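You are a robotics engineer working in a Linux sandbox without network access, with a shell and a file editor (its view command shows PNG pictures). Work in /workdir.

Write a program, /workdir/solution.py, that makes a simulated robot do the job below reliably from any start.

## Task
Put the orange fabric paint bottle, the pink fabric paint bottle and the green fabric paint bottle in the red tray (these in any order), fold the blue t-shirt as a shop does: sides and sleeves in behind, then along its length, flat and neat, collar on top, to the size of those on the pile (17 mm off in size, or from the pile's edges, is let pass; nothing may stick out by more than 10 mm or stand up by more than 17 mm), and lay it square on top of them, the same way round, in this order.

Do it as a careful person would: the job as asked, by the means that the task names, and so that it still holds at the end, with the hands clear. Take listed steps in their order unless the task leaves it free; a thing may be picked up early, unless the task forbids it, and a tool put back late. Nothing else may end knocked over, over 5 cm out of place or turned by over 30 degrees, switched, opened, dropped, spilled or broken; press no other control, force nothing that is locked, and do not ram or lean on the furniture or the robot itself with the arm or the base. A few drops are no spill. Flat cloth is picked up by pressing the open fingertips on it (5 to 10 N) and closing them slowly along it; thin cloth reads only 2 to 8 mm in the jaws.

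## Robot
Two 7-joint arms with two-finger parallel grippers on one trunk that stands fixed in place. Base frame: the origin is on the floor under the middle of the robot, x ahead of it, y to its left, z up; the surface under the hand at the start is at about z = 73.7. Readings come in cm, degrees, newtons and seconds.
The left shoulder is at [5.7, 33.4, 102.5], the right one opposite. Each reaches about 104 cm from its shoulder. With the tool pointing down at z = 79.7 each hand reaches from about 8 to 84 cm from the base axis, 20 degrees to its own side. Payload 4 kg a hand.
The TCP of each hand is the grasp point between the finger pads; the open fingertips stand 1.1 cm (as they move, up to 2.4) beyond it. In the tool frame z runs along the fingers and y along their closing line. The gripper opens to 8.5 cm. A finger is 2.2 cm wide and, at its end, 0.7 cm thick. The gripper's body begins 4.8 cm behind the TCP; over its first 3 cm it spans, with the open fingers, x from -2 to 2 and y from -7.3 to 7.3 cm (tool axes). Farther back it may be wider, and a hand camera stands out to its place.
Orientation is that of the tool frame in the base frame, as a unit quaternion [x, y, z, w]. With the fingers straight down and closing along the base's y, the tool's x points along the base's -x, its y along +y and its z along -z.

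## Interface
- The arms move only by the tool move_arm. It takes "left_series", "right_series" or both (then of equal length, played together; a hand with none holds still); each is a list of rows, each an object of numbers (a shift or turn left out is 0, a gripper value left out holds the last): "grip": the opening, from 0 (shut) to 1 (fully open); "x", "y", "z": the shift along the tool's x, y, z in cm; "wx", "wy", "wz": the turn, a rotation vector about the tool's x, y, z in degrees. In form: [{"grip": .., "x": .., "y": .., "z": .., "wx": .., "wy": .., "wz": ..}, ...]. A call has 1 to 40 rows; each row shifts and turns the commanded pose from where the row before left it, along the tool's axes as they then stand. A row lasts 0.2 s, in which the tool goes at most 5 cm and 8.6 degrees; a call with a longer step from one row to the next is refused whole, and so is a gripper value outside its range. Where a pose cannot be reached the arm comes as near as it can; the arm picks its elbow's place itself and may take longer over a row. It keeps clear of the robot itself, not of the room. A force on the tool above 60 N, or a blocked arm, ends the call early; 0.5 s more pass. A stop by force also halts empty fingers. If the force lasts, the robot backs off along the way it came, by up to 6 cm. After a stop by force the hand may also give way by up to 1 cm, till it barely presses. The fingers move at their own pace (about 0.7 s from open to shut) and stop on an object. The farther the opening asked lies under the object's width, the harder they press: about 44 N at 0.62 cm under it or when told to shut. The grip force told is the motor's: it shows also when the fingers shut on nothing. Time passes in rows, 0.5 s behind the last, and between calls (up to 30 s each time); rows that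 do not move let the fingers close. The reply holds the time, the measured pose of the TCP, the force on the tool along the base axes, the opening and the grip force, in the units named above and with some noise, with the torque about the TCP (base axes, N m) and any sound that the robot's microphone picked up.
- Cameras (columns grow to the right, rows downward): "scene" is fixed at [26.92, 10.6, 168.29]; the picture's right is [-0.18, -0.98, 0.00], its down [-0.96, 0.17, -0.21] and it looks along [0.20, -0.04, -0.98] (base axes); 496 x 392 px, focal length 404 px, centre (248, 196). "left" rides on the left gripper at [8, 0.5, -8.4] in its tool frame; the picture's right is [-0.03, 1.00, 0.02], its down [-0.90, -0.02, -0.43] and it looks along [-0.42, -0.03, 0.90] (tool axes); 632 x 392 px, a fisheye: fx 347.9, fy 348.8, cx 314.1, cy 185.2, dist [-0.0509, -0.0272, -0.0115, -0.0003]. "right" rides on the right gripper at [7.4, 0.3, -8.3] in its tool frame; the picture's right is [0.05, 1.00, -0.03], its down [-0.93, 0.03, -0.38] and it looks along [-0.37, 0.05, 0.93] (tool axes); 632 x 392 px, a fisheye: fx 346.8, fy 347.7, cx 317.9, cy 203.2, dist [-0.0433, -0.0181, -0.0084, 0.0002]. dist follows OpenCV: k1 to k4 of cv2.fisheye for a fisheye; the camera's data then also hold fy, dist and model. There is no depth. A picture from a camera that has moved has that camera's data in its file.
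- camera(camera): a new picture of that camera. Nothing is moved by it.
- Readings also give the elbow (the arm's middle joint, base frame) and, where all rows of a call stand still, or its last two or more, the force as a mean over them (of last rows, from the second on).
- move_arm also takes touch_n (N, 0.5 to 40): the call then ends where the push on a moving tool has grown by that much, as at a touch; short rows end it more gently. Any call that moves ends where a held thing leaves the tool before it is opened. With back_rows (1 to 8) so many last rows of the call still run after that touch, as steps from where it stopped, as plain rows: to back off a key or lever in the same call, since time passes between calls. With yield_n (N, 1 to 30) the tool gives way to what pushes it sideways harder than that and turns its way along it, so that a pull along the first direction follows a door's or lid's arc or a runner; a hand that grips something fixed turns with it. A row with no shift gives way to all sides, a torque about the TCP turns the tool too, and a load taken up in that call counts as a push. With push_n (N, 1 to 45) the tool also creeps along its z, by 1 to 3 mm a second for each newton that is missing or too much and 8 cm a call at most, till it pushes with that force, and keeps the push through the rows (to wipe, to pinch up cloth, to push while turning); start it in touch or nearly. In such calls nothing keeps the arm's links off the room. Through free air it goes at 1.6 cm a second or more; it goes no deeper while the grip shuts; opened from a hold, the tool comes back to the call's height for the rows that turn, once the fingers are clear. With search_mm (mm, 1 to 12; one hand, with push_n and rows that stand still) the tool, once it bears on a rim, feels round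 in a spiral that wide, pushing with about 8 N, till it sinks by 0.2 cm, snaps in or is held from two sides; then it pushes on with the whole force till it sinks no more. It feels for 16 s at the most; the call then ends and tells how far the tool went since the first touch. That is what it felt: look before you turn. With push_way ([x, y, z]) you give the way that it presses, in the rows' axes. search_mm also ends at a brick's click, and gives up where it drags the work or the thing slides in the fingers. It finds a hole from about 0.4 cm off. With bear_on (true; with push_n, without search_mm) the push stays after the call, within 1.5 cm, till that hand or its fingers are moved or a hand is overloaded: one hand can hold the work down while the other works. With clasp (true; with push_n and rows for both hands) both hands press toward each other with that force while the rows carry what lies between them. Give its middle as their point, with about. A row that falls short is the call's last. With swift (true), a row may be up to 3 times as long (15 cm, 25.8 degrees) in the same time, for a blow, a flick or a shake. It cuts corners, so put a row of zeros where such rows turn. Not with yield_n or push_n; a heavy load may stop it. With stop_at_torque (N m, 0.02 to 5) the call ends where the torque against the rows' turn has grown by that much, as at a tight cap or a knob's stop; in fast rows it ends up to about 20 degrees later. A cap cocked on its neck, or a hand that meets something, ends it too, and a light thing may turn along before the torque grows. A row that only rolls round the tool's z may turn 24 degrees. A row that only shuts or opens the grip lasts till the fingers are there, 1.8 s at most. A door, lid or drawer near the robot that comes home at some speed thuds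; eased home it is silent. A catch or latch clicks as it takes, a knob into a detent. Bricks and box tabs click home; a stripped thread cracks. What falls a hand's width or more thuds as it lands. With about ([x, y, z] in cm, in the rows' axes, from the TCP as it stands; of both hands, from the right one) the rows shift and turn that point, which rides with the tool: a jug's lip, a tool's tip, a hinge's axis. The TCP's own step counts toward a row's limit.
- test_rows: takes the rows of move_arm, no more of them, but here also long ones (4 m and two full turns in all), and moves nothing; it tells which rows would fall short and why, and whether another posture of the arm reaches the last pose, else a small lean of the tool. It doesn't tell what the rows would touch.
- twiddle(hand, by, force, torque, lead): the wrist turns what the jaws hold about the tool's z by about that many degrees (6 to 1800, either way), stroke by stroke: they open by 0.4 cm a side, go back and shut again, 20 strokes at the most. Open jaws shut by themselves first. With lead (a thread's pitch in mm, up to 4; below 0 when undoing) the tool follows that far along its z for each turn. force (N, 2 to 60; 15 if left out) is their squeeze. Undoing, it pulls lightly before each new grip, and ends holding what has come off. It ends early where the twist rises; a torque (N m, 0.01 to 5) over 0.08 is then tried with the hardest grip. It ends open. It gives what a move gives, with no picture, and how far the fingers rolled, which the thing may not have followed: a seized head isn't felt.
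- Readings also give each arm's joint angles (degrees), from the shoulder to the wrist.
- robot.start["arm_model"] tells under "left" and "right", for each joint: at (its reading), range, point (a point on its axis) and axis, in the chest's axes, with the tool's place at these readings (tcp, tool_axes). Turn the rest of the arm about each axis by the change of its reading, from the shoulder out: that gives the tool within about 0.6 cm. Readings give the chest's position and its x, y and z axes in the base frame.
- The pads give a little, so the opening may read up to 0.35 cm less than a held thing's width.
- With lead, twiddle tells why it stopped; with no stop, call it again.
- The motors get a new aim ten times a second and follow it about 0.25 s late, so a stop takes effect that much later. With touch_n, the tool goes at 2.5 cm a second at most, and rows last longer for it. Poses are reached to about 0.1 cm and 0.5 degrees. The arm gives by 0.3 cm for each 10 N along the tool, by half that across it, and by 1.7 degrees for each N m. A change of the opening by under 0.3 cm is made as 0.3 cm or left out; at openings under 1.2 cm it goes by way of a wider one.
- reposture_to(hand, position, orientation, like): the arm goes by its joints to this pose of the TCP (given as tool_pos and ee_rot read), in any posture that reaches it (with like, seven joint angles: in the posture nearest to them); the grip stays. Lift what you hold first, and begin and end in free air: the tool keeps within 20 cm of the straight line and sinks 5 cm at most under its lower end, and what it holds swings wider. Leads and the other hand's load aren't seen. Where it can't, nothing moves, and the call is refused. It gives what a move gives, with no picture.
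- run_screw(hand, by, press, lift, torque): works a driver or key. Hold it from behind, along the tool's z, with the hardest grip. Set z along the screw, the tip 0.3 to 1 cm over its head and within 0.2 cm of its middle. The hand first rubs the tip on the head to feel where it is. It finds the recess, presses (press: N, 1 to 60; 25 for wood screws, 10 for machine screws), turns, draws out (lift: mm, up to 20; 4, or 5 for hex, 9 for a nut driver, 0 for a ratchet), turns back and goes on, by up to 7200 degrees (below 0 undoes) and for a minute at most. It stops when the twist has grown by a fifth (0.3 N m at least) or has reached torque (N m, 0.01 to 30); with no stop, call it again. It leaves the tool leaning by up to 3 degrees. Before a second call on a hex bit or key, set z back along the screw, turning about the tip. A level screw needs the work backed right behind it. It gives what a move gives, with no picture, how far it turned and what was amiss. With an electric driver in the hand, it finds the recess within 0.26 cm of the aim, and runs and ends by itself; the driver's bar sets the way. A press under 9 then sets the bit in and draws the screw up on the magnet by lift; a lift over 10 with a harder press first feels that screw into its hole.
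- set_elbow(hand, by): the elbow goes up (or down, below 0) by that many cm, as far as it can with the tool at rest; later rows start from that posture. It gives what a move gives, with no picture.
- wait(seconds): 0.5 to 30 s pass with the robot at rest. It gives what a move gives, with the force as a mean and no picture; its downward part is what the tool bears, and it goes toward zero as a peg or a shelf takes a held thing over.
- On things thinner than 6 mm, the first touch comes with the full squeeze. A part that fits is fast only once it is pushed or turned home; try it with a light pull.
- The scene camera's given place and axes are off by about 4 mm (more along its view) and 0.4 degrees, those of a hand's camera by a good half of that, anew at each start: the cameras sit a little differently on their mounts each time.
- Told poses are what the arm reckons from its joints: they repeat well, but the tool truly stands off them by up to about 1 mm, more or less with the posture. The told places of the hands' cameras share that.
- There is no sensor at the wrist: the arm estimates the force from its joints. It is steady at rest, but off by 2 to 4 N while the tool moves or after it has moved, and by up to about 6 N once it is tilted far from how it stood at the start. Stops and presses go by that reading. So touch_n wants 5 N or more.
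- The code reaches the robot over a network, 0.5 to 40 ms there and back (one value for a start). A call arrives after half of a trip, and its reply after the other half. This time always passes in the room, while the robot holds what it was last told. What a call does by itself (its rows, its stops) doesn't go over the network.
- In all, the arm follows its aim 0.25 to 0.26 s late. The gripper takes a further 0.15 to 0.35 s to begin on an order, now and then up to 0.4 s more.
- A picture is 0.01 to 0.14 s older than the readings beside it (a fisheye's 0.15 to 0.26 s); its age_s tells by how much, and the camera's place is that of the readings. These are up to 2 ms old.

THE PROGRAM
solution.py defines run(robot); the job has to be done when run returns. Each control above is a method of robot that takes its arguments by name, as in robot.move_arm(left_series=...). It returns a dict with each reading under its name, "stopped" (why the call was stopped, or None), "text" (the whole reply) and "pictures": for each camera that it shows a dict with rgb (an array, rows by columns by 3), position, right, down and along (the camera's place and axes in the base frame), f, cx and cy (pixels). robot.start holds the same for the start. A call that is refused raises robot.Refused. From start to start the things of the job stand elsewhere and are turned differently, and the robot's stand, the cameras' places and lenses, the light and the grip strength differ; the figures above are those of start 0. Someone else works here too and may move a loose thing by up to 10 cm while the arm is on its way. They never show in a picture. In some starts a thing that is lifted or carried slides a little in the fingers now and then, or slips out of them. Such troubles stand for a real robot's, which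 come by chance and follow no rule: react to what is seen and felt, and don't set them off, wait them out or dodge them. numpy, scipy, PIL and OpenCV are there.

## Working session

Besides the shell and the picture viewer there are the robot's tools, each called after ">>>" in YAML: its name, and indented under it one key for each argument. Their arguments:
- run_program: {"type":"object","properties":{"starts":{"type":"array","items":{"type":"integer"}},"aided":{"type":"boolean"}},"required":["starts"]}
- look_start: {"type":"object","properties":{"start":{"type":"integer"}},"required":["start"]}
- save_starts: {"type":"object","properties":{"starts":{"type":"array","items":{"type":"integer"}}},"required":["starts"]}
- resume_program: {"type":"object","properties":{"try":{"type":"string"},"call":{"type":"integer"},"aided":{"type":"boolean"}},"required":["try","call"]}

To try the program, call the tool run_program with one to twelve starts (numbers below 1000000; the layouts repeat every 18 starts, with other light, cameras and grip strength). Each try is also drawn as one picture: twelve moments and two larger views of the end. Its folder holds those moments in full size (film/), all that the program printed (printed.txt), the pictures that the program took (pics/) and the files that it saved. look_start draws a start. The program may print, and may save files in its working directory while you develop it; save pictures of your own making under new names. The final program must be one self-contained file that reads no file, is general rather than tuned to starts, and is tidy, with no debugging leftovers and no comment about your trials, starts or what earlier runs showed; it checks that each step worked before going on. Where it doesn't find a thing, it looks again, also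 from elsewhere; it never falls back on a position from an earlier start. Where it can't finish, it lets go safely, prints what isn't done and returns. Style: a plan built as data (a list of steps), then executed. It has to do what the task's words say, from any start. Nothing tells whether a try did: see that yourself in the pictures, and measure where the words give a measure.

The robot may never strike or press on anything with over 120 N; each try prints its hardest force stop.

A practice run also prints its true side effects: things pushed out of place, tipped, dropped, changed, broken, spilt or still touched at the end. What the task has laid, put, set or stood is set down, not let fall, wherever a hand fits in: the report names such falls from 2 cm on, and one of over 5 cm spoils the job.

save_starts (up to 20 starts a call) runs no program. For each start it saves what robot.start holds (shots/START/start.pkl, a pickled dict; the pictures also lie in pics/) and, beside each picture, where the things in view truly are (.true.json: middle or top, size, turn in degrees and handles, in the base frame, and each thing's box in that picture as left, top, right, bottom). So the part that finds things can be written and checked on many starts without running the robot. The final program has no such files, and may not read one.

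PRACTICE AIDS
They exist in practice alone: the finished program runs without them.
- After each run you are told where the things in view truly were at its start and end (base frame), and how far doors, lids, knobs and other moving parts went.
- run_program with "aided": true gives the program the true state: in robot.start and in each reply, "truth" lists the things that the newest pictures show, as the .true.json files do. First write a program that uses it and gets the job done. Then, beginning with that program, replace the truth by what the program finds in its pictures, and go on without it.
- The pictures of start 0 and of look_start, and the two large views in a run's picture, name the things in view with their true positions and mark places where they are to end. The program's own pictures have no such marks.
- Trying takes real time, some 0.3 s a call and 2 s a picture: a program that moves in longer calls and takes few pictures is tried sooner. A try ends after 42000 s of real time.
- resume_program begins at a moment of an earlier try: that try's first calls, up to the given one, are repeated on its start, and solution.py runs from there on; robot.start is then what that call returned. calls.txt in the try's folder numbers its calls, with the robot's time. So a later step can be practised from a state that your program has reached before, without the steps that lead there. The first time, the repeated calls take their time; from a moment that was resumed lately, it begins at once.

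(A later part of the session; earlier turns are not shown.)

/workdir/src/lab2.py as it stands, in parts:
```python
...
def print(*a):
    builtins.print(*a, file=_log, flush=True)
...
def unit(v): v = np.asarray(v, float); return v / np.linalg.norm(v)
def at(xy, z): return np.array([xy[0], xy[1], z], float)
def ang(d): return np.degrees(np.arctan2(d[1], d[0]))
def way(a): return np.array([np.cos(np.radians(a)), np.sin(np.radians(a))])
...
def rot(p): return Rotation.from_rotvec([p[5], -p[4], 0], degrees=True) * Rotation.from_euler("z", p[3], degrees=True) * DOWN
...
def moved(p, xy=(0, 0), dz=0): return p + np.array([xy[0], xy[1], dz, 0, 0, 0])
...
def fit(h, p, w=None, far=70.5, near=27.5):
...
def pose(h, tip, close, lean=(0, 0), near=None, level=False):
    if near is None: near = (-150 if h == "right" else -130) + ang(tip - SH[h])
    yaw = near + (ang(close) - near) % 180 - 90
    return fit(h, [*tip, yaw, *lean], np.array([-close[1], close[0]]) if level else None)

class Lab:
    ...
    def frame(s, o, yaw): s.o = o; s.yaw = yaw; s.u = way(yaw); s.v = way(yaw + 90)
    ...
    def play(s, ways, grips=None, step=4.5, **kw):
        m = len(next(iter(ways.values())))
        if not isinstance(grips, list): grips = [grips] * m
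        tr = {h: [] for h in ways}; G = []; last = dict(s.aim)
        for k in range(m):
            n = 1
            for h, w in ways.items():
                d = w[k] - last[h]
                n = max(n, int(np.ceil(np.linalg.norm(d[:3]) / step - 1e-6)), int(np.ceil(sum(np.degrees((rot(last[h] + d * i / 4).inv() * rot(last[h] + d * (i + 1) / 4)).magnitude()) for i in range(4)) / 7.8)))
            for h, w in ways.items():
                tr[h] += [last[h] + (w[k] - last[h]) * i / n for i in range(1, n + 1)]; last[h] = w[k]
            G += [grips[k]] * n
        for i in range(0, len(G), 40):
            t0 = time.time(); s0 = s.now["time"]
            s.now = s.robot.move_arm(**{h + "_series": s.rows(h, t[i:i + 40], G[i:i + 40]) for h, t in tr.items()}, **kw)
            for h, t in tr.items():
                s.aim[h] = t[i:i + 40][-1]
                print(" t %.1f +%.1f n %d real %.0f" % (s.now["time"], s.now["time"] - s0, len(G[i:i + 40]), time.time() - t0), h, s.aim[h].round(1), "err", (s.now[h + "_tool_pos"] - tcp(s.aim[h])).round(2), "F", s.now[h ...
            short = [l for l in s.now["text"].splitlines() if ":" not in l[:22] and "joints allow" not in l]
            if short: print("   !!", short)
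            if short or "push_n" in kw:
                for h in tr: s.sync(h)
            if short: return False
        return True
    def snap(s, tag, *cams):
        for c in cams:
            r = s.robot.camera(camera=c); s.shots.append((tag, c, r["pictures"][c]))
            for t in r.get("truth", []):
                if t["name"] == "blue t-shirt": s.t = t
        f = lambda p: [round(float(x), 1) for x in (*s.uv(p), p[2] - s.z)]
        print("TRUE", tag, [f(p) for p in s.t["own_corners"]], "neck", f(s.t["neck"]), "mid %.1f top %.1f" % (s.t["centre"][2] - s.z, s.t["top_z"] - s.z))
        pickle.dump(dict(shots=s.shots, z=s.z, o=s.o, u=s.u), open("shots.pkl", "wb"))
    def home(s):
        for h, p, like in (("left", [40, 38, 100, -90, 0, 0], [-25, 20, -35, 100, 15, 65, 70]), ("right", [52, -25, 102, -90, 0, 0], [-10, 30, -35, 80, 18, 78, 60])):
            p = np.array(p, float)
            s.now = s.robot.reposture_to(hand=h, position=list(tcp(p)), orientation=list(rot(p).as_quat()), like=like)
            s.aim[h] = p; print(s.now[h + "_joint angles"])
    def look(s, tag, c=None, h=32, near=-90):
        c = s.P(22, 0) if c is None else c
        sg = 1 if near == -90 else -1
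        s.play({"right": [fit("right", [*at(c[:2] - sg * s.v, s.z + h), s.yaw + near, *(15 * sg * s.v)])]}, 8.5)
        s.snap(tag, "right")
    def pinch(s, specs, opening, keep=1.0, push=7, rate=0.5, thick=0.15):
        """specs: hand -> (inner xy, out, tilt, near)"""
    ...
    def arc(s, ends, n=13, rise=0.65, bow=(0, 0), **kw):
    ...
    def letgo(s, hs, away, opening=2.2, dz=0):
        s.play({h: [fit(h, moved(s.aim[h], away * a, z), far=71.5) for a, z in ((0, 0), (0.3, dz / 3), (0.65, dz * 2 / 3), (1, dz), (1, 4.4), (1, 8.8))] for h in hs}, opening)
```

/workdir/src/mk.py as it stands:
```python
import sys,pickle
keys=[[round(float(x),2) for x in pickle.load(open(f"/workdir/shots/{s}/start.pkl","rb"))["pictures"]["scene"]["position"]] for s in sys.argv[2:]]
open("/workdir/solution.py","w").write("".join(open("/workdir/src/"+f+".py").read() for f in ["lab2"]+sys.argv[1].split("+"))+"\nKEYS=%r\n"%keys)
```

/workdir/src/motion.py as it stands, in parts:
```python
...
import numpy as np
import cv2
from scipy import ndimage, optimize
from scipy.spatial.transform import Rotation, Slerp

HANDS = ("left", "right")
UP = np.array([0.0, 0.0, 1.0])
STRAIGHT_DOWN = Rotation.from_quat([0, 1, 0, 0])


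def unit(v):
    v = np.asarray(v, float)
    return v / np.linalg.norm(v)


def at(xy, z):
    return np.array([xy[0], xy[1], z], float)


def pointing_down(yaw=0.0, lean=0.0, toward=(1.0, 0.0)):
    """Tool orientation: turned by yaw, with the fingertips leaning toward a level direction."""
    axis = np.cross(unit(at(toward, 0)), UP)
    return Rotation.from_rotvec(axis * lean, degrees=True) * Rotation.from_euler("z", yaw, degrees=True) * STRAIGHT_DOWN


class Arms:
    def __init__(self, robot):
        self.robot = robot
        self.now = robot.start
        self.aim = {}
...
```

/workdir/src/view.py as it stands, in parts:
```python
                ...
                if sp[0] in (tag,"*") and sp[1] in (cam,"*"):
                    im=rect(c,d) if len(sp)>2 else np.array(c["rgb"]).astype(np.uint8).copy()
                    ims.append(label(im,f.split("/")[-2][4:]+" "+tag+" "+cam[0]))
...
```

View /workdir/v/a.png

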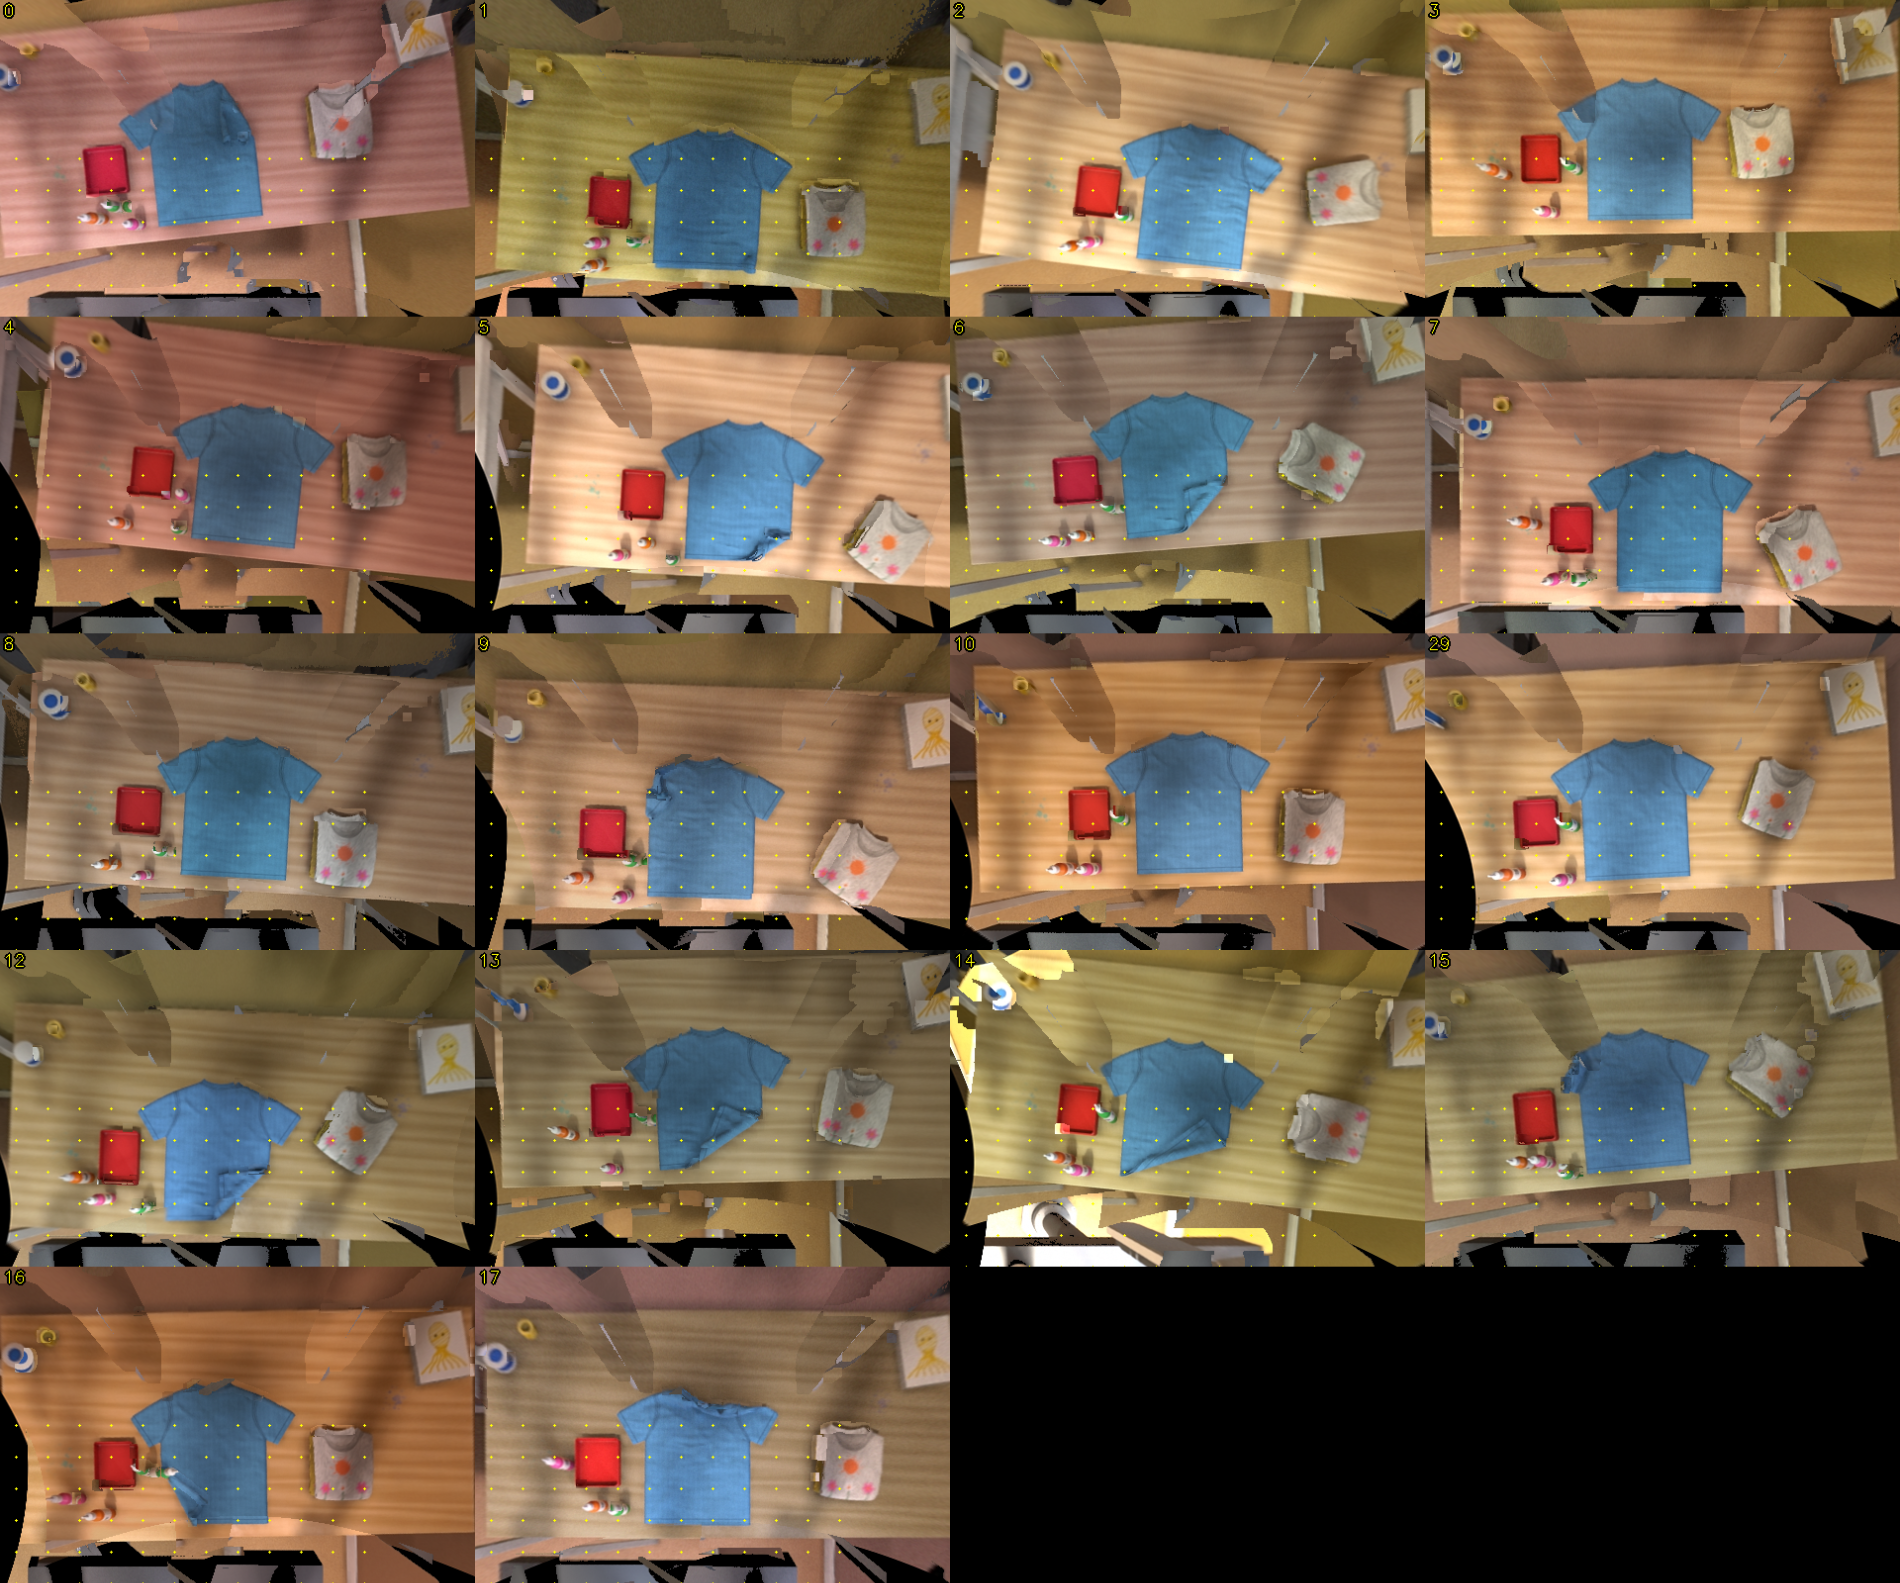

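```bash
cd /workdir; python3 - <<'E'
s=open('src/lab2.py').read()
s=s.replace("tr[h] += [last[h] + (w[k] - last[h]) * i / n for i in range(1, n + 1)]; last[h] = w[k]","tr[h] += [fit(h, last[h] + (w[k] - last[h]) * i / n, far=72, near=26) for i in range(1, n + 1)]; last[h] = w[k]").replace("/ 7.8)))","/ 7.5)))")
s+='''
import cv2
def project(c, P):
    d = P - np.array(c["position"]); x, y, z = d@np.array(c["right"]), d@np.array(c["down"]), d@np.array(c["along"])
    r = np.hypot(x, y)+1e-9; t = np.arctan2(r, z); k = c["dist"]
    s = np.where(t<1.15, t*(1+k[0]*t**2+k[1]*t**4+k[2]*t**6+k[3]*t**8)/r, 1e4)
    return (c["cx"]+c["f"]*x*s).astype(np.float32), (c["cy"]+c["fy"]*y*s).astype(np.float32)
def blue(L, h):
    c = L.shots[-1][2]
    U, V = np.meshgrid(np.arange(-8, 55, .1), np.arange(-30, 30, .1), indexing="ij")
    P = np.dstack([L.o[0]+U*L.u[0]+V*L.v[0], L.o[1]+U*L.u[1]+V*L.v[1], U*0+L.z+h])
    im = cv2.remap(np.array(c["rgb"]).astype(np.float32), *project(c, P), cv2.INTER_LINEAR)
    m = ((im[..., 2]-im[..., 0]) > 0.12*(im[..., 2]+im[..., 0])+4).astype(np.uint8)
    n, lab, st, _ = cv2.connectedComponentsWithStats(cv2.morphologyEx(m, cv2.MORPH_OPEN, np.ones((5, 5))))
    m = lab == 1+np.argmax(st[1:, 4])
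    return U[m], V[m]
def axis(L, h=0.8):
    """re-frame on the strip or packet; returns near end, far end"""
    for it in range(2):
        U, V = blue(L, h); us = np.arange(U.min()+3, U.max()-4, 1.0)
        lo = np.array([V[abs(U-u) < .2].min() for u in us]); hi = np.array([V[abs(U-u) < .2].max() for u in us])
        if it == 0:
            k, b = np.polyfit(us, (lo+hi)/2, 1); L.frame(L.P(0, b)[:2], L.yaw+np.degrees(np.arctan(k)))
    a, b2 = U[abs(V) < 1.5].min(), U[abs(V) < 1].max()
    print("AXIS turn %.1f near %.1f far %.1f/%.1f widths" % (np.degrees(k), a, b2, U.max()), (hi-lo)[::4].round(1))
    return a, b2
def ext(op): return np.sqrt(5.7**2-(op/2-0.6)**2)-5.67
'''
open('src/lab2.py','w').write(s)
E
cat > src/e5.py <<'E'

def refit(L):
    hem, corner = np.array(L.t["own_corners"][0][:2]), np.array(L.t["own_corners"][3][:2])
    a = ang(corner - hem) - ang([34.7, -8.6])
    L.frame(hem + 16.65 * way(a + 90), a)

def side(L, sg, rise=0.65, op=3.3, lean=15, sweep=4.5, ropen=2.2, along=2.3, top=9.3, bot=7.7, edge=0.6, dz=0):
    D = lambda a, b: L.D(a, sg * b)
    line = unit(D(42.7, top - bot)); nl = np.array([-line[1], line[0]])
    M = lambda d: d - 2 * (d @ nl) * nl
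    def mirror(p, extra):
        o = L.P(0, sg * (bot + extra))[:2]; return o + M(p[:2] - o)
    L.pinch({"right": (L.P(2, sg * 13.8), D(0, 1), 5, None)}, 3.3)
    e = at(mirror(L.aim["right"], 0.5), L.z + 1.5)
    L.arc({"right": pose("right", e, L.v, D(0, 20), near=L.aim["right"][3])}, n=8)
    L.letgo(["right"], D(0, -3))
    L.snap("hem", "right")
    corner = np.array(L.t["own_corners"][2 if sg > 0 else 3][:2])
    nn, c = D(-0.547, 0.837), D(-0.837, -0.547)
    a = ang(corner - L.P(42, sg * 11)[:2]) - ang(D(-7.3, 14.25)); nn, c = way(ang(nn) + a), way(ang(c) + a)
    L.pinch({"right": (corner + along * c - nn * (op + edge), nn, 0, None)}, op)
    e = mirror(L.P(34.7, sg * 25.25)[:2] + along * D(-0.837, -0.547) - D(-0.547, 0.837) * (op + edge - .15), 0.6)
    L.arc({"right": pose("right", at(e, L.z + (1.6 if sg > 0 else 2.1)), M(D(-0.547, 0.837)), -M(nn) * lean, near=L.aim["right"][3])}, rise=rise)
    L.letgo(["right"], M(nn) * sweep, ropen, dz)
    L.look("side%d" % (sg < 0))

def scoop(L, nose, d, lean, op, deep, yaw, lean2=None):
    """lower fingertip on the table, slid along d under the nose"""
    def p(s, o, le, up=0):
        q = np.array([*at(nose + d * s, L.z), yaw, *(d * le)]); z = rot(q).apply([0, 0, 1]); y = at(d * np.cos(np.radians(le)), np.sin(np.radians(le)))
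        q[:3] += y * o / 2 - z * ext(o); q[2] += 0.7 * np.sin(np.radians(le)) + 0.08 + up
        return q
    L.play({"right": [p(-2, op, lean, 12), p(-2, op, lean, 3), p(-2, op, lean, 0.8), p(-1.5, op, lean)]}, op)
    L.play({"right": [p(deep, op, lean)]}, step=1.0)
    n = int(op / 0.5); ks = list(range(1, n + 2)) + [n + 1.01]; lean2 = lean if lean2 is None else lean2
    L.play({"right": [p(deep + 0.01 * k, max(0.6, op * (1 - (k - 1) / n)), lean + (lean2 - lean) * min(1, 1.6 * k / n)) for k in ks]}, [op * max(0, 1 - k / n) for k in ks])
    print("PINCH scoop", L.now["right_opening"])

def transfer(L, kind, near, far, lean=45, op=5, deep=2.5, lay=60, over=2, lean2=None, edge=-0.7):
    pc, pu = np.array([42, -52.]), way(-5); R = "right"
    fold = pc - 11.4 * pu; length = far - near
    if kind == "scoop":
        scoop(L, L.P(near, 0)[:2], L.u, lean, op, deep, L.yaw - 90, lean2); out, bite = -L.u, 1.5
    elif kind == "wall":
        L.pinch({R: (L.P(near + op - 0.7, 0), -L.u, lean, -90)}, op, thick=0.1); out, bite = -L.u, (op - .7) * 0.6
    else:
        L.pinch({R: (L.P(far - op - edge, 0), L.u, lean, -90)}, op, thick=0.1 if edge < 0 else 0.3); out, bite = L.u, op + edge - 0.5
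    L.snap("tpinched", R, "left")
    p = L.aim[R]; span = length - bite
    L.play({R: [np.array([*moved(p, -out * span * 0.7 * (1 - np.cos(a)), span * np.sin(a))[:4], *(p[4:] * np.cos(a) ** 2)]) for a in np.radians([8, 20, 35, 50, 70, 90])] + [np.array([*moved(p, -out * span * 0.7, span + 8)[:4], 0, 0])]})
    z = L.z + 4.1; yaw = p[3] - 180 + (-5 - L.yaw)
    go = pu if kind == "open" else -pu
    end = fold + pu * (span if kind == "open" else bite); foot = end - go * (span + over)
    L.play({R: [np.array([*at(foot - go * 2, z + span + 4), yaw, 0, 0])], "left": [np.array([52, -18, 90, -90, 10, -55.])]})
    L.snap("hang", "left")
    path = [np.array([*at(foot - go * 1.5, z + span - over * 0.5), yaw, 0, 0])]
    for k in np.arange(1, 13) / 12:
        a = k * np.pi / 2
        path.append(fit(R, [*at(foot + go * (span + over) * (0.5 * np.sin(a) + 0.5 * k), z + 1.8 + (span - over * 0.5 - 1.8) * (0.5 * np.cos(a) + 0.5 * (1 - k))), yaw, *(-go * lay * k)]))
    L.play({R: path}, step=3.5)
    L.snap("laid", R, "left")
    e = path[-1]
    L.play({R: [fit(R, moved(e, go * s, dz)) for s, dz in ((0.1, 0.2), (0.3, 0.4), (1.5, 0.4), (3, 0.4), (5, 0.8), (6, 4), (6, 8))]}, 2.6)
    L.play({R: [fit(R, [*at(pc, L.z + 24), -265, 0, -15])], "left": [np.array([42, -33, 84, -90, 5, -55.])]}, 8.5)
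    L.snap("final", R, "left")

def run(robot):
    L = Lab(robot); L.home(); var = L.var
    kw = [dict(), dict(op=2.4), dict(lean=45), dict(op=2.4, lean=40, ropen=3), dict(ropen=1.3), dict(lean=0, dz=-0.7)][var % 6]
    side(L, 1, **kw); refit(L); side(L, -1, **kw)
    near, far = axis(L)
    L.pinch({"right": (L.P(near + 3.6, 0), -L.u, 7, -90)}, 4.4)
    L.arc({"right": pose("right", L.P(far - 4, 0, 2.5), L.u, -L.u * 15, near=-90)}, n=16, rise=0.6)
    L.letgo(["right"], L.u * 4)
    L.look("done", L.P(32, 0), 26)
    near, far = axis(L, 1.2)
    L.play({"left": [fit("left", [*L.P(30, 20, 13), -90, 0, -45])]}, 8.5); L.snap("done", "left")
    kind, kw = [("scoop", dict()), ("scoop", dict(lay=20)), ("scoop", dict(lean=30, over=0)), ("wall", dict(lean=9, op=4.4)), ("wall", dict(lean=7, op=6, lay=45, over=4)), ("wall", dict(lean=15, lay=20)),
                ("scoop", dict(lean=50, deep=4, op=6, over=4)), ("wall", dict(lean=12, op=3.3, lay=45)), ("scoop", dict(lean2=15)), ("open", dict(lean=5, op=4.4, lay=30)), ("open", dict(lean=0, op=3.6, edge=0.8, lay=30)), ("open", dict(lean=2, op=5.5, edge=0.8, lay=30))][var]
    transfer(L, kind, near, far, **kw)
E
python3 src/mk.py e5 8 26 44 62 80 98 116 134 152 170 188 206; sed -i 's/im=rect(c,d) if len(sp)>2 else np.array(c\["rgb"\]).astype(np.uint8).copy()/im=np.array(c["rgb"]).astype(np.uint8).copy(); im=im if len(sp)<3 else rect(c,d) if sp[2]=="r" else im[::-1,::-1].copy()/' src/view.py
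```

```text
(no output)
```

>>> run_program:
  starts: [8,26,44,62,80,98,116,134,152,170,188,206]
  aided: true

```text
start 8: the program ran to its end; ended at 111 s after 53 calls; force stops 0; side effects: none; picture: runs/011_start8/film.png
truly, at the start (base frame, cm): fabric paint bottle middle [37.3, 18.8, 79.7], turned 65.0 degrees; red tray top [53.9, 11.2, 75.3], turned -93.0 degrees; fabric paint bottle middle [34.0, 8.5, 79.7], turned -102.0 degrees; fabric paint bottle middle [41.4, 2.8, 79.7], turned -81.0 degrees; blue t-shirt middle [56.4, -19.5, 75.2], its own corners (two of the hem, then the upper outer ends) [[32.3, -34.8, 75.1], [34.1, -1.6, 75.2], [69.2, 5.1, 75.3], [66.5, -45.3, 75.3]], the middle of its top edge [76.6, -20.5, 75.1], 100% lying open; bottle tray middle [53.9, 11.2, 76.0], turned -93.0 degrees; folded white t-shirt middle [42.0, -52.0, 77.9]
truly, at the end (base frame, cm): fabric paint bottle middle [37.3, 18.8, 79.7], turned 65.0 degrees; red tray top [53.9, 11.2, 75.3], turned -93.0 degrees; fabric paint bottle middle [34.0, 8.5, 79.7], turned -102.0 degrees; fabric paint bottle middle [41.4, 2.8, 79.7], turned -81.0 degrees; blue t-shirt middle [40.8, -51.6, 80.3], its own corners (two of the hem, then the upper outer ends) [[47.5, -52.3, 79.2], [47.5, -53.3, 79.3], [46.8, -49.5, 80.8], [44.8, -54.6, 80.3]], the middle of its top edge [53.7, -53.4, 79.0], 27% lying open; folded white t-shirt middle [41.9, -52.0, 77.8]; folded yellow t-shirt middle [42.6, -51.4, 75.9]

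start 26: the program ran to its end; ended at 117 s after 53 calls; force stops 0; side effects: none; picture: runs/011_start26/film.png
truly, at the start (base frame, cm): fabric paint bottle middle [37.3, 18.8, 79.7], turned 65.0 degrees; red tray top [53.9, 11.2, 75.3], turned -93.0 degrees; fabric paint bottle middle [34.0, 8.5, 79.7], turned -102.0 degrees; fabric paint bottle middle [41.4, 2.8, 79.7], turned -81.0 degrees; blue t-shirt middle [56.4, -19.4, 75.2], its own corners (two of the hem, then the upper outer ends) [[32.3, -34.8, 75.1], [34.1, -1.6, 75.2], [69.2, 5.1, 75.3], [66.5, -45.3, 75.3]], the middle of its top edge [76.6, -20.5, 75.1], 100% lying open; bottle tray middle [53.9, 11.2, 76.0], turned -93.0 degrees; folded white t-shirt middle [42.0, -52.0, 77.9]; folded yellow t-shirt middle [42.6, -51.4, 75.9]
truly, at the end (base frame, cm): fabric paint bottle middle [37.3, 18.8, 79.7], turned 65.0 degrees; red tray top [53.9, 11.2, 75.3], turned -93.0 degrees; fabric paint bottle middle [34.0, 8.5, 79.7], turned -102.0 degrees; fabric paint bottle middle [41.4, 2.8, 79.7], turned -81.0 degrees; blue t-shirt middle [39.0, -51.8, 80.4], its own corners (two of the hem, then the upper outer ends) [[45.9, -51.9, 80.0], [45.6, -53.7, 81.1], [46.6, -49.5, 80.3], [42.4, -56.1, 80.8]], the middle of its top edge [51.6, -51.7, 79.2], 26% lying open; folded white t-shirt middle [41.9, -52.0, 77.8]; folded yellow t-shirt middle [42.6, -51.4, 75.9]; bottle tray middle [53.9, 11.2, 76.0], turned -93.0 degrees

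start 44: the program ran to its end; ended at 117 s after 53 calls; force stops 0; side effects: none; picture: runs/011_start44/film.png
truly, at the start (base frame, cm): fabric paint bottle middle [37.3, 18.8, 79.7], turned 65.0 degrees; red tray top [53.9, 11.2, 75.3], turned -93.0 degrees; fabric paint bottle middle [34.0, 8.5, 79.7], turned -102.0 degrees; fabric paint bottle middle [41.4, 2.8, 79.7], turned -81.0 degrees; blue t-shirt middle [56.4, -19.5, 75.2], its own corners (two of the hem, then the upper outer ends) [[32.3, -34.8, 75.1], [34.1, -1.6, 75.2], [69.2, 5.1, 75.3], [66.5, -45.3, 75.3]], the middle of its top edge [76.6, -20.5, 75.1], 100% lying open; bottle tray middle [53.9, 11.2, 76.0], turned -93.0 degrees; folded white t-shirt middle [42.0, -52.0, 77.9]; folded yellow t-shirt middle [42.6, -51.4, 75.9]
truly, at the end (base frame, cm): fabric paint bottle middle [37.3, 18.8, 79.7], turned 65.0 degrees; red tray top [53.9, 11.2, 75.3], turned -93.0 degrees; fabric paint bottle middle [34.0, 8.5, 79.7], turned -102.0 degrees; fabric paint bottle middle [41.4, 2.8, 79.7], turned -81.0 degrees; blue t-shirt middle [39.2, -51.2, 80.5], its own corners (two of the hem, then the upper outer ends) [[45.4, -50.6, 79.3], [43.5, -53.1, 79.1], [46.8, -50.6, 80.0], [44.5, -54.1, 79.0]], the middle of its top edge [51.9, -51.7, 79.2], 27% lying open; folded white t-shirt middle [41.9, -52.0, 77.8]; folded yellow t-shirt middle [42.6, -51.4, 75.9]

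start 62: the program ran to its end; ended at 111 s after 53 calls; force stops 0; side effects: none; picture: runs/011_start62/film.png
truly, at the start (base frame, cm): fabric paint bottle middle [37.3, 18.8, 79.7], turned 65.0 degrees; red tray top [53.9, 11.2, 75.3], turned -93.0 degrees; fabric paint bottle middle [34.0, 8.5, 79.7], turned -102.0 degrees; fabric paint bottle middle [41.4, 2.8, 79.7], turned -81.0 degrees; blue t-shirt middle [56.4, -19.4, 75.2], its own corners (two of the hem, then the upper outer ends) [[32.3, -34.8, 75.1], [34.1, -1.6, 75.2], [69.2, 5.1, 75.3], [66.5, -45.3, 75.3]], the middle of its top edge [76.6, -20.5, 75.1], 100% lying open; bottle tray middle [53.9, 11.2, 76.0], turned -93.0 degrees; folded white t-shirt middle [42.0, -52.0, 77.9]; folded yellow t-shirt middle [42.6, -51.4, 75.9]
truly, at the end (base frame, cm): fabric paint bottle middle [37.3, 18.8, 79.7], turned 65.0 degrees; red tray top [53.9, 11.2, 75.3], turned -93.0 degrees; fabric paint bottle middle [34.0, 8.5, 79.7], turned -102.0 degrees; fabric paint bottle middle [41.4, 2.8, 79.7], turned -81.0 degrees; blue t-shirt middle [40.9, -51.1, 80.4], its own corners (two of the hem, then the upper outer ends) [[50.4, -50.1, 80.1], [49.6, -54.5, 79.7], [46.9, -48.4, 81.2], [45.3, -57.5, 80.7]], the middle of its top edge [52.6, -50.8, 79.3], 25% lying open; folded white t-shirt middle [41.9, -52.0, 77.8]; folded yellow t-shirt middle [42.6, -51.4, 75.9]

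start 80: the program ran to its end; ended at 110 s after 53 calls; force stops 0; side effects: none; picture: runs/011_start80/film.png
truly, at the start (base frame, cm): fabric paint bottle middle [37.3, 18.8, 79.7], turned 65.0 degrees; red tray top [53.9, 11.2, 75.3], turned -93.0 degrees; fabric paint bottle middle [34.0, 8.5, 79.7], turned -102.0 degrees; fabric paint bottle middle [41.4, 2.8, 79.7], turned -81.0 degrees; blue t-shirt middle [56.4, -19.4, 75.2], its own corners (two of the hem, then the upper outer ends) [[32.3, -34.8, 75.1], [34.1, -1.6, 75.2], [69.2, 5.1, 75.3], [66.5, -45.3, 75.3]], the middle of its top edge [76.6, -20.5, 75.1], 100% lying open; bottle tray middle [53.9, 11.2, 76.0], turned -93.0 degrees; folded white t-shirt middle [42.0, -52.0, 77.9]; folded yellow t-shirt middle [42.6, -51.4, 75.9]
truly, at the end (base frame, cm): fabric paint bottle middle [37.3, 18.8, 79.7], turned 65.0 degrees; red tray top [53.9, 11.2, 75.3], turned -93.0 degrees; fabric paint bottle middle [34.0, 8.5, 79.7], turned -102.0 degrees; fabric paint bottle middle [41.4, 2.8, 79.7], turned -81.0 degrees; blue t-shirt middle [40.3, -51.8, 80.2], its own corners (two of the hem, then the upper outer ends) [[49.7, -50.7, 80.2], [48.6, -53.3, 79.9], [46.2, -49.5, 80.6], [45.7, -55.0, 80.4]], the middle of its top edge [52.0, -51.8, 79.2], 26% lying open; folded white t-shirt middle [41.9, -52.0, 77.8]; folded yellow t-shirt middle [42.6, -51.4, 75.9]

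start 98: the program ran to its end; ended at 109 s after 53 calls; force stops 0; side effects: none; picture: runs/011_start98/film.png
truly, at the start (base frame, cm): fabric paint bottle middle [37.3, 18.8, 79.7], turned 65.0 degrees; red tray top [53.9, 11.2, 75.3], turned -93.0 degrees; fabric paint bottle middle [34.0, 8.5, 79.7], turned -102.0 degrees; fabric paint bottle middle [41.4, 2.8, 79.7], turned -81.0 degrees; blue t-shirt middle [56.4, -19.5, 75.2], its own corners (two of the hem, then the upper outer ends) [[32.3, -34.8, 75.1], [34.1, -1.6, 75.2], [69.2, 5.1, 75.3], [66.5, -45.3, 75.3]], the middle of its top edge [76.6, -20.5, 75.1], 100% lying open; bottle tray middle [53.9, 11.2, 76.0], turned -93.0 degrees; folded white t-shirt middle [42.0, -52.0, 77.9]
truly, at the end (base frame, cm): fabric paint bottle middle [37.3, 18.8, 79.7], turned 65.0 degrees; red tray top [53.9, 11.2, 75.3], turned -93.0 degrees; fabric paint bottle middle [34.0, 8.5, 79.7], turned -102.0 degrees; fabric paint bottle middle [41.4, 2.8, 79.7], turned -81.0 degrees; blue t-shirt middle [40.0, -51.9, 80.2], its own corners (two of the hem, then the upper outer ends) [[47.6, -52.2, 79.5], [47.2, -53.9, 79.5], [47.3, -50.9, 80.4], [44.5, -58.5, 81.1]], the middle of its top edge [52.1, -53.3, 79.2], 26% lying open; folded white t-shirt middle [41.9, -52.0, 77.8]; folded yellow t-shirt middle [42.6, -51.4, 75.9]; bottle tray middle [53.9, 11.2, 76.0], turned -93.0 degrees

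start 116: the program ran to its end; ended at 115 s after 53 calls; force stops 0; side effects: none; picture: runs/011_start116/film.png
truly, at the start (base frame, cm): fabric paint bottle middle [37.3, 18.8, 79.7], turned 65.0 degrees; red tray top [53.9, 11.2, 75.3], turned -93.0 degrees; fabric paint bottle middle [34.0, 8.5, 79.7], turned -102.0 degrees; fabric paint bottle middle [41.4, 2.8, 79.7], turned -81.0 degrees; blue t-shirt middle [56.4, -19.4, 75.2], its own corners (two of the hem, then the upper outer ends) [[32.3, -34.8, 75.1], [34.1, -1.6, 75.2], [69.2, 5.1, 75.3], [66.5, -45.3, 75.3]], the middle of its top edge [76.6, -20.5, 75.1], 100% lying open; bottle tray middle [53.9, 11.2, 76.0], turned -93.0 degrees; folded white t-shirt middle [42.0, -52.0, 77.9]; folded yellow t-shirt middle [42.6, -51.4, 75.9]
truly, at the end (base frame, cm): fabric paint bottle middle [37.3, 18.8, 79.7], turned 65.0 degrees; red tray top [53.9, 11.2, 75.3], turned -93.0 degrees; fabric paint bottle middle [34.0, 8.5, 79.7], turned -102.0 degrees; fabric paint bottle middle [41.4, 2.8, 79.7], turned -81.0 degrees; blue t-shirt middle [36.7, -50.5, 79.9], its own corners (two of the hem, then the upper outer ends) [[45.8, -49.5, 80.5], [46.5, -51.2, 80.1], [40.8, -44.5, 80.3], [41.2, -52.6, 80.2]], the middle of its top edge [48.3, -50.7, 79.4], 26% lying open; folded white t-shirt middle [41.9, -52.0, 77.8]; folded yellow t-shirt middle [42.6, -51.4, 75.9]

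start 134: the program ran to its end; ended at 111 s after 53 calls; force stops 0; side effects: none; picture: runs/011_start134/film.png
truly, at the start (base frame, cm): fabric paint bottle middle [37.3, 18.8, 79.7], turned 65.0 degrees; red tray top [53.9, 11.2, 75.3], turned -93.0 degrees; fabric paint bottle middle [34.0, 8.5, 79.7], turned -102.0 degrees; fabric paint bottle middle [41.4, 2.8, 79.7], turned -81.0 degrees; blue t-shirt middle [56.4, -19.4, 75.2], its own corners (two of the hem, then the upper outer ends) [[32.3, -34.8, 75.1], [34.1, -1.6, 75.2], [69.2, 5.1, 75.3], [66.5, -45.3, 75.3]], the middle of its top edge [76.6, -20.5, 75.1], 100% lying open; bottle tray middle [53.9, 11.2, 76.0], turned -93.0 degrees; folded white t-shirt middle [42.0, -52.0, 77.9]; folded yellow t-shirt middle [42.6, -51.4, 75.9]
truly, at the end (base frame, cm): fabric paint bottle middle [37.3, 18.8, 79.7], turned 65.0 degrees; red tray top [53.9, 11.2, 75.3], turned -93.0 degrees; fabric paint bottle middle [34.0, 8.5, 79.7], turned -102.0 degrees; blue t-shirt middle [43.1, -52.2, 80.6], its own corners (two of the hem, then the upper outer ends) [[49.1, -51.6, 79.9], [49.5, -54.5, 80.1], [48.0, -48.3, 81.3], [54.9, -46.9, 77.9]], the middle of its top edge [53.2, -52.7, 79.1], 27% lying open; folded white t-shirt middle [41.9, -52.0, 77.8]; folded yellow t-shirt middle [42.6, -51.4, 75.9]

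start 152: the program ran to its end; ended at 114 s after 53 calls; force stops 0; side effects: none; picture: runs/011_start152/film.png
truly, at the start (base frame, cm): fabric paint bottle middle [37.3, 18.8, 79.7], turned 65.0 degrees; red tray top [53.9, 11.2, 75.3], turned -93.0 degrees; fabric paint bottle middle [34.0, 8.5, 79.7], turned -102.0 degrees; fabric paint bottle middle [41.4, 2.8, 79.7], turned -81.0 degrees; blue t-shirt middle [56.4, -19.4, 75.2], its own corners (two of the hem, then the upper outer ends) [[32.3, -34.8, 75.1], [34.1, -1.6, 75.2], [69.2, 5.1, 75.3], [66.5, -45.3, 75.3]], the middle of its top edge [76.6, -20.5, 75.1], 100% lying open; bottle tray middle [53.9, 11.2, 76.0], turned -93.0 degrees; folded white t-shirt middle [42.0, -52.0, 77.9]; folded yellow t-shirt middle [42.6, -51.4, 75.9]
truly, at the end (base frame, cm): fabric paint bottle middle [37.3, 18.8, 79.7], turned 65.0 degrees; red tray top [53.9, 11.2, 75.3], turned -93.0 degrees; fabric paint bottle middle [34.0, 8.5, 79.7], turned -102.0 degrees; fabric paint bottle middle [41.4, 2.8, 79.7], turned -81.0 degrees; blue t-shirt middle [39.0, -51.1, 80.5], its own corners (two of the hem, then the upper outer ends) [[43.9, -50.2, 79.2], [44.1, -53.9, 79.1], [47.2, -51.4, 79.3], [44.0, -54.7, 79.8]], the middle of its top edge [52.6, -50.5, 79.1], 28% lying open; folded white t-shirt middle [41.9, -52.0, 77.8]; folded yellow t-shirt middle [42.6, -51.4, 75.9]

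start 170: the program ran to its end; ended at 113 s after 53 calls; force stops 0; side effects: none; picture: runs/011_start170/film.png
truly, at the start (base frame, cm): fabric paint bottle middle [37.3, 18.8, 79.7], turned 65.0 degrees; red tray top [53.9, 11.2, 75.3], turned -93.0 degrees; fabric paint bottle middle [34.0, 8.5, 79.7], turned -102.0 degrees; fabric paint bottle middle [41.4, 2.8, 79.7], turned -81.0 degrees; blue t-shirt middle [56.4, -19.4, 75.2], its own corners (two of the hem, then the upper outer ends) [[32.3, -34.8, 75.1], [34.1, -1.6, 75.2], [69.2, 5.1, 75.3], [66.5, -45.3, 75.3]], the middle of its top edge [76.6, -20.5, 75.1], 100% lying open; bottle tray middle [53.9, 11.2, 76.0], turned -93.0 degrees
truly, at the end (base frame, cm): fabric paint bottle middle [37.3, 18.8, 79.7], turned 65.0 degrees; red tray top [53.9, 11.2, 75.3], turned -93.0 degrees; fabric paint bottle middle [34.0, 8.5, 79.7], turned -102.0 degrees; fabric paint bottle middle [41.4, 2.8, 79.7], turned -81.0 degrees; blue t-shirt middle [36.9, -47.4, 80.5], its own corners (two of the hem, then the upper outer ends) [[48.6, -50.1, 80.2], [29.9, -36.2, 78.6], [44.5, -48.4, 81.7], [40.5, -51.3, 79.0]], the middle of its top edge [47.7, -50.5, 80.1], 21% lying open; folded white t-shirt middle [41.9, -52.0, 77.8]; folded yellow t-shirt middle [42.6, -51.4, 75.9]; bottle tray middle [53.9, 11.2, 76.0], turned -93.0 degrees

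start 188: the program ran to its end; ended at 110 s after 53 calls; force stops 0; side effects: none; picture: runs/011_start188/film.png
truly, at the start (base frame, cm): fabric paint bottle middle [37.3, 18.8, 79.7], turned 65.0 degrees; red tray top [53.9, 11.2, 75.3], turned -93.0 degrees; fabric paint bottle middle [34.0, 8.5, 79.7], turned -102.0 degrees; fabric paint bottle middle [41.4, 2.8, 79.7], turned -81.0 degrees; blue t-shirt middle [56.4, -19.4, 75.2], its own corners (two of the hem, then the upper outer ends) [[32.3, -34.8, 75.1], [34.1, -1.6, 75.2], [69.2, 5.1, 75.3], [66.5, -45.3, 75.3]], the middle of its top edge [76.6, -20.5, 75.1], 100% lying open; bottle tray middle [53.9, 11.2, 76.0], turned -93.0 degrees; folded white t-shirt middle [42.0, -52.0, 77.9]; folded yellow t-shirt middle [42.6, -51.4, 75.9]
truly, at the end (base frame, cm): fabric paint bottle middle [37.3, 18.8, 79.7], turned 65.0 degrees; red tray top [53.9, 11.2, 75.3], turned -93.0 degrees; fabric paint bottle middle [34.0, 8.5, 79.7], turned -102.0 degrees; fabric paint bottle middle [41.4, 2.8, 79.7], turned -81.0 degrees; blue t-shirt middle [38.1, -43.0, 78.8], its own corners (two of the hem, then the upper outer ends) [[41.9, -59.4, 79.3], [38.8, -56.1, 79.1], [43.5, -37.0, 75.9], [40.9, -32.8, 76.1]], the middle of its top edge [46.0, -31.9, 75.1], 31% lying open; folded white t-shirt middle [41.9, -52.0, 77.9]; folded yellow t-shirt middle [42.6, -51.4, 75.9]

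start 206: the program ran to its end; ended at 110 s after 53 calls; force stops 0; side effects: none; picture: runs/011_start206/film.png
truly, at the start (base frame, cm): fabric paint bottle middle [37.3, 18.8, 79.7], turned 65.0 degrees; red tray top [53.9, 11.2, 75.3], turned -93.0 degrees; fabric paint bottle middle [34.0, 8.5, 79.7], turned -102.0 degrees; fabric paint bottle middle [41.4, 2.8, 79.7], turned -81.0 degrees; blue t-shirt middle [56.4, -19.4, 75.2], its own corners (two of the hem, then the upper outer ends) [[32.3, -34.8, 75.1], [34.1, -1.6, 75.2], [69.2, 5.1, 75.3], [66.5, -45.3, 75.3]], the middle of its top edge [76.6, -20.5, 75.1], 100% lying open; bottle tray middle [53.9, 11.2, 76.0], turned -93.0 degrees; folded white t-shirt middle [42.0, -52.0, 77.9]; folded yellow t-shirt middle [42.6, -51.4, 75.9]
truly, at the end (base frame, cm): fabric paint bottle middle [37.3, 18.8, 79.7], turned 65.0 degrees; red tray top [53.9, 11.2, 75.3], turned -93.0 degrees; fabric paint bottle middle [34.0, 8.5, 79.7], turned -102.0 degrees; fabric paint bottle middle [41.4, 2.8, 79.7], turned -81.0 degrees; blue t-shirt middle [37.6, -50.3, 80.9], its own corners (two of the hem, then the upper outer ends) [[49.6, -52.9, 81.3], [43.6, -53.3, 81.7], [37.2, -52.8, 80.3], [42.6, -58.0, 81.3]], the middle of its top edge [33.4, -57.7, 79.4], 22% lying open; folded white t-shirt middle [41.9, -52.0, 77.8]; folded yellow t-shirt middle [42.6, -51.4, 75.9]
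```

```bash
cd /workdir; cat src/logs.sh; bash src/logs.sh 011 "TRUE done\|TRUE final \|PINCH\|AXIS\|!!" | sed 's/\[\[.*\]\] neck \[[^]]*\]//' | awk '{printf "%s | ", $0} /final/{print ""}' | sed 's/TRUE //g; s/| PINCH//g'; python3 src/view.py 4 '011*' final:right final:left:u
```

```text
for d in $(ls -d /workdir/runs/$1* | sort -V); do echo -n "$(basename $d): "; grep -h "variant\|PINCH" $d/log.txt | tr '\n' ' ' | sed 's/PINCH/|/g'; echo; grep -h "$2\|!!" $d/log.txt | cut -c1-150 | tr -d ','; done
011_start8: variant 0 | 0.45 | 0.4 | 0.45 | 0.47 | 0.35 | scoop 0.72   0.45  0.4  0.45  0.47 | AXIS turn -0.6 near -0.3 far 41.7/43.1 widths [14.7 15.2 15.8 16.  16.2 16.3 16.8 17.2 17.5 17.8]  0.35 | done  mid 1.2 top 3.6 | AXIS turn -0.1 near 19.9 far 41.7/43.0 widths [16.2 16.5 16.8 17.2 17.5] | done  mid 1.2 top 3.6  scoop 0.72 | final  mid 5.3 top 7.9 | 
011_start26: variant 1 | 0.35 | 0.31 | 0.23 | 0.35 | 0.51 | scoop 0.82   0.35  0.31  0.23  0.35 | AXIS turn -1.6 near 0.5 far 42.7/43.8 widths [15.5 15.8 15.8 16.  16.2 16.4 16.4 16.7 17.  16.9]  0.51 | done  mid 1.4 top 3.8 | AXIS turn 0.5 near 22.0 far 42.2/44.2 widths [16.4 16.4 16.8 16.8] | done  mid 1.4 top 3.8  scoop 0.82 | final  mid 5.4 top 8.8 | 
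011_start44: variant 2 | 0.35 | 0.53 | 0.47 | 0.35 | 0.68 | scoop 0.72   0.35  0.53  0.47  0.35 | AXIS turn 1.4 near 0.2 far 40.7/42.2 widths [15.5 15.8 15.9 16.1 16.1 16.1 16.4 16.6 17.2 17.4]  0.68 | done  mid 1.4 top 4.2 | AXIS turn 5.1 near 20.3 far 41.5/42.9 widths [15.9 16.  16.5 17. ] | done  mid 1.4 top 4.2  scoop 0.72 | final  mid 5.5 top 8.2 | 
011_start62: variant 3 | 0.28 | 0.48 | 0.28 | 0.36 | 0.76 | 0.76   0.28  0.48  0.28  0.36 | AXIS turn 4.2 near -0.4 far 40.9/42.3 widths [15.  15.4 15.8 15.8 15.9 16.1 16.4 16.7 17.2 17.5]  0.76 | done  mid 1.3 top 3.7 | AXIS turn 4.0 near 20.4 far 41.2/42.6 widths [16.3 16.2 16.8 17.1] | done  mid 1.3 top 3.7  0.76 | final  mid 5.4 top 9.5 | 
011_start80: variant 4 | 0.24 | 0.56 | 0.28 | 0.36 | 0.41 | 0.92   0.24  0.56  0.28  0.36 | AXIS turn -0.8 near -0.0 far 42.9/44.3 widths [14.1 14.6 15.1 15.6 16.1 16.4 16.6 17.2 17.4 17.6]  0.41 | done  mid 1.4 top 4.3 | AXIS turn -0.3 near 21.7 far 43.0/44.3 widths [16.2 16.6 17.1 17.2] | done  mid 1.4 top 4.3  0.92 | final  mid 5.2 top 8.5 | 
011_start98: variant 5 | 0.26 | 0.51 | 0.29 | 0.58 | 0.58 | 0.9   0.26  0.51  0.29  0.58 | AXIS turn -0.3 near -0.6 far 40.8/42.1 widths [14.2 14.8 15.1 15.6 16.1 16.2 16.4 16.7 17.2 17.5]  0.58 | done  mid 1.3 top 3.6 | AXIS turn -0.2 near 19.8 far 41.1/42.3 widths [16.1 16.  16.7 17.1] | done  mid 1.3 top 3.6  0.9 | final  mid 5.2 top 8.8 | 
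011_start116: variant 6 | 0.44 | 0.44 | 0.48 | 0.41 | 0.7 | scoop 0.96   0.44  0.44  0.48  0.41 | AXIS turn -0.2 near 0.5 far 43.0/44.2 widths [14.9 15.3 15.6 16.  16.2 16.5 16.8 17.3 17.3 17.7]  0.7 | done  mid 1.3 top 3.5 | AXIS turn 1.6 near 22.1 far 42.9/44.0 widths [16.8 16.8 17.2 17.5] | done  mid 1.3 top 3.5  scoop 0.96 | final  mid 4.9 top 7.2 | 
011_start134: variant 7 | 0.57 | 0.44 | 0.57 | 0.44 | 0.73 | 0.65   0.57  0.44  0.57  0.44 | AXIS turn 0.5 near 0.5 far 42.8/43.9 widths [15.4 15.8 16.  16.2 16.4 16.7 17.1 17.2 17.1 17.1]  0.73 | done  mid 1.2 top 3.5 | AXIS turn -0.9 near 21.6 far 42.3/43.6 widths [16.3 16.7 17.1 17.2] | done  mid 1.2 top 3.5  0.65 | final  mid 5.6 top 8.4 | 
011_start152: variant 8 | 0.28 | 0.35 | 0.28 | 0.35 | 0.4 | scoop 0.8   0.28  0.35  0.28  0.35 | AXIS turn -0.6 near -0.2 far 41.0/42.5 widths [14.8 15.4 15.6 15.8 16.1 16.4 16.9 17.3 17.6 17.8]  0.4 | done  mid 1.4 top 5.3 | AXIS turn 3.9 near 20.0 far 41.4/42.8 widths [16.2 16.4 16.9 17.3 17.5] | done  mid 1.4 top 5.3  scoop 0.8 | final  mid 5.5 top 9.6 | 
011_start170: variant 9 | 0.41 | 0.32 | 0.41 | 0.41 | 0.48 | 0.24   0.41  0.32  0.41  0.41 | AXIS turn 1.2 near 0.5 far 40.6/42.1 widths [15.5 16.1 15.9 15.8 15.5 15.5 15.7 16.2 16. ]  0.48 | done  mid 1.5 top 5.1 | AXIS turn 3.1 near 19.5 far 41.5/42.8 widths [15.5 15.6 15.8 15.9 15.7] | done  mid 1.5 top 5.1  0.24 | final  mid 5.5 top 9.5 | 
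011_start188: variant 10 | 0.35 | 0.44 | 0.24 | 0.44 | 0.59 | 0.33   0.35  0.44  0.24  0.44 | AXIS turn -1.4 near -0.2 far 42.4/43.7 widths [14.7 15.2 15.5 15.9 16.2 16.4 16.7 17.2 17.5 17.7]  0.59 | done  mid 1.3 top 4.1 | AXIS turn 0.0 near 20.7 far 42.5/43.9 widths [16.5 16.7 17.  17.3 17.6] | done  mid 1.3 top 4.1  0.33 | final  mid 3.8 top 9.9 | 
011_start206: variant 11 | 0.48 | 0.4 | 0.33 | 0.48 | 0.59 | 0.84   0.48  0.4  0.33  0.48 | AXIS turn -1.3 near -0.0 far 41.9/43.2 widths [15.5 15.8 16.  16.  16.3 16.  16.2 16.6 16.9 17. ]  0.59 | done  mid 1.2 top 3.6 | AXIS turn -0.8 near 20.5 far 41.7/43.2 widths [16.4 16.5 16.6 16.8] | done  mid 1.2 top 3.6  0.84 | final  mid 5.9 top 11.1 | 
```

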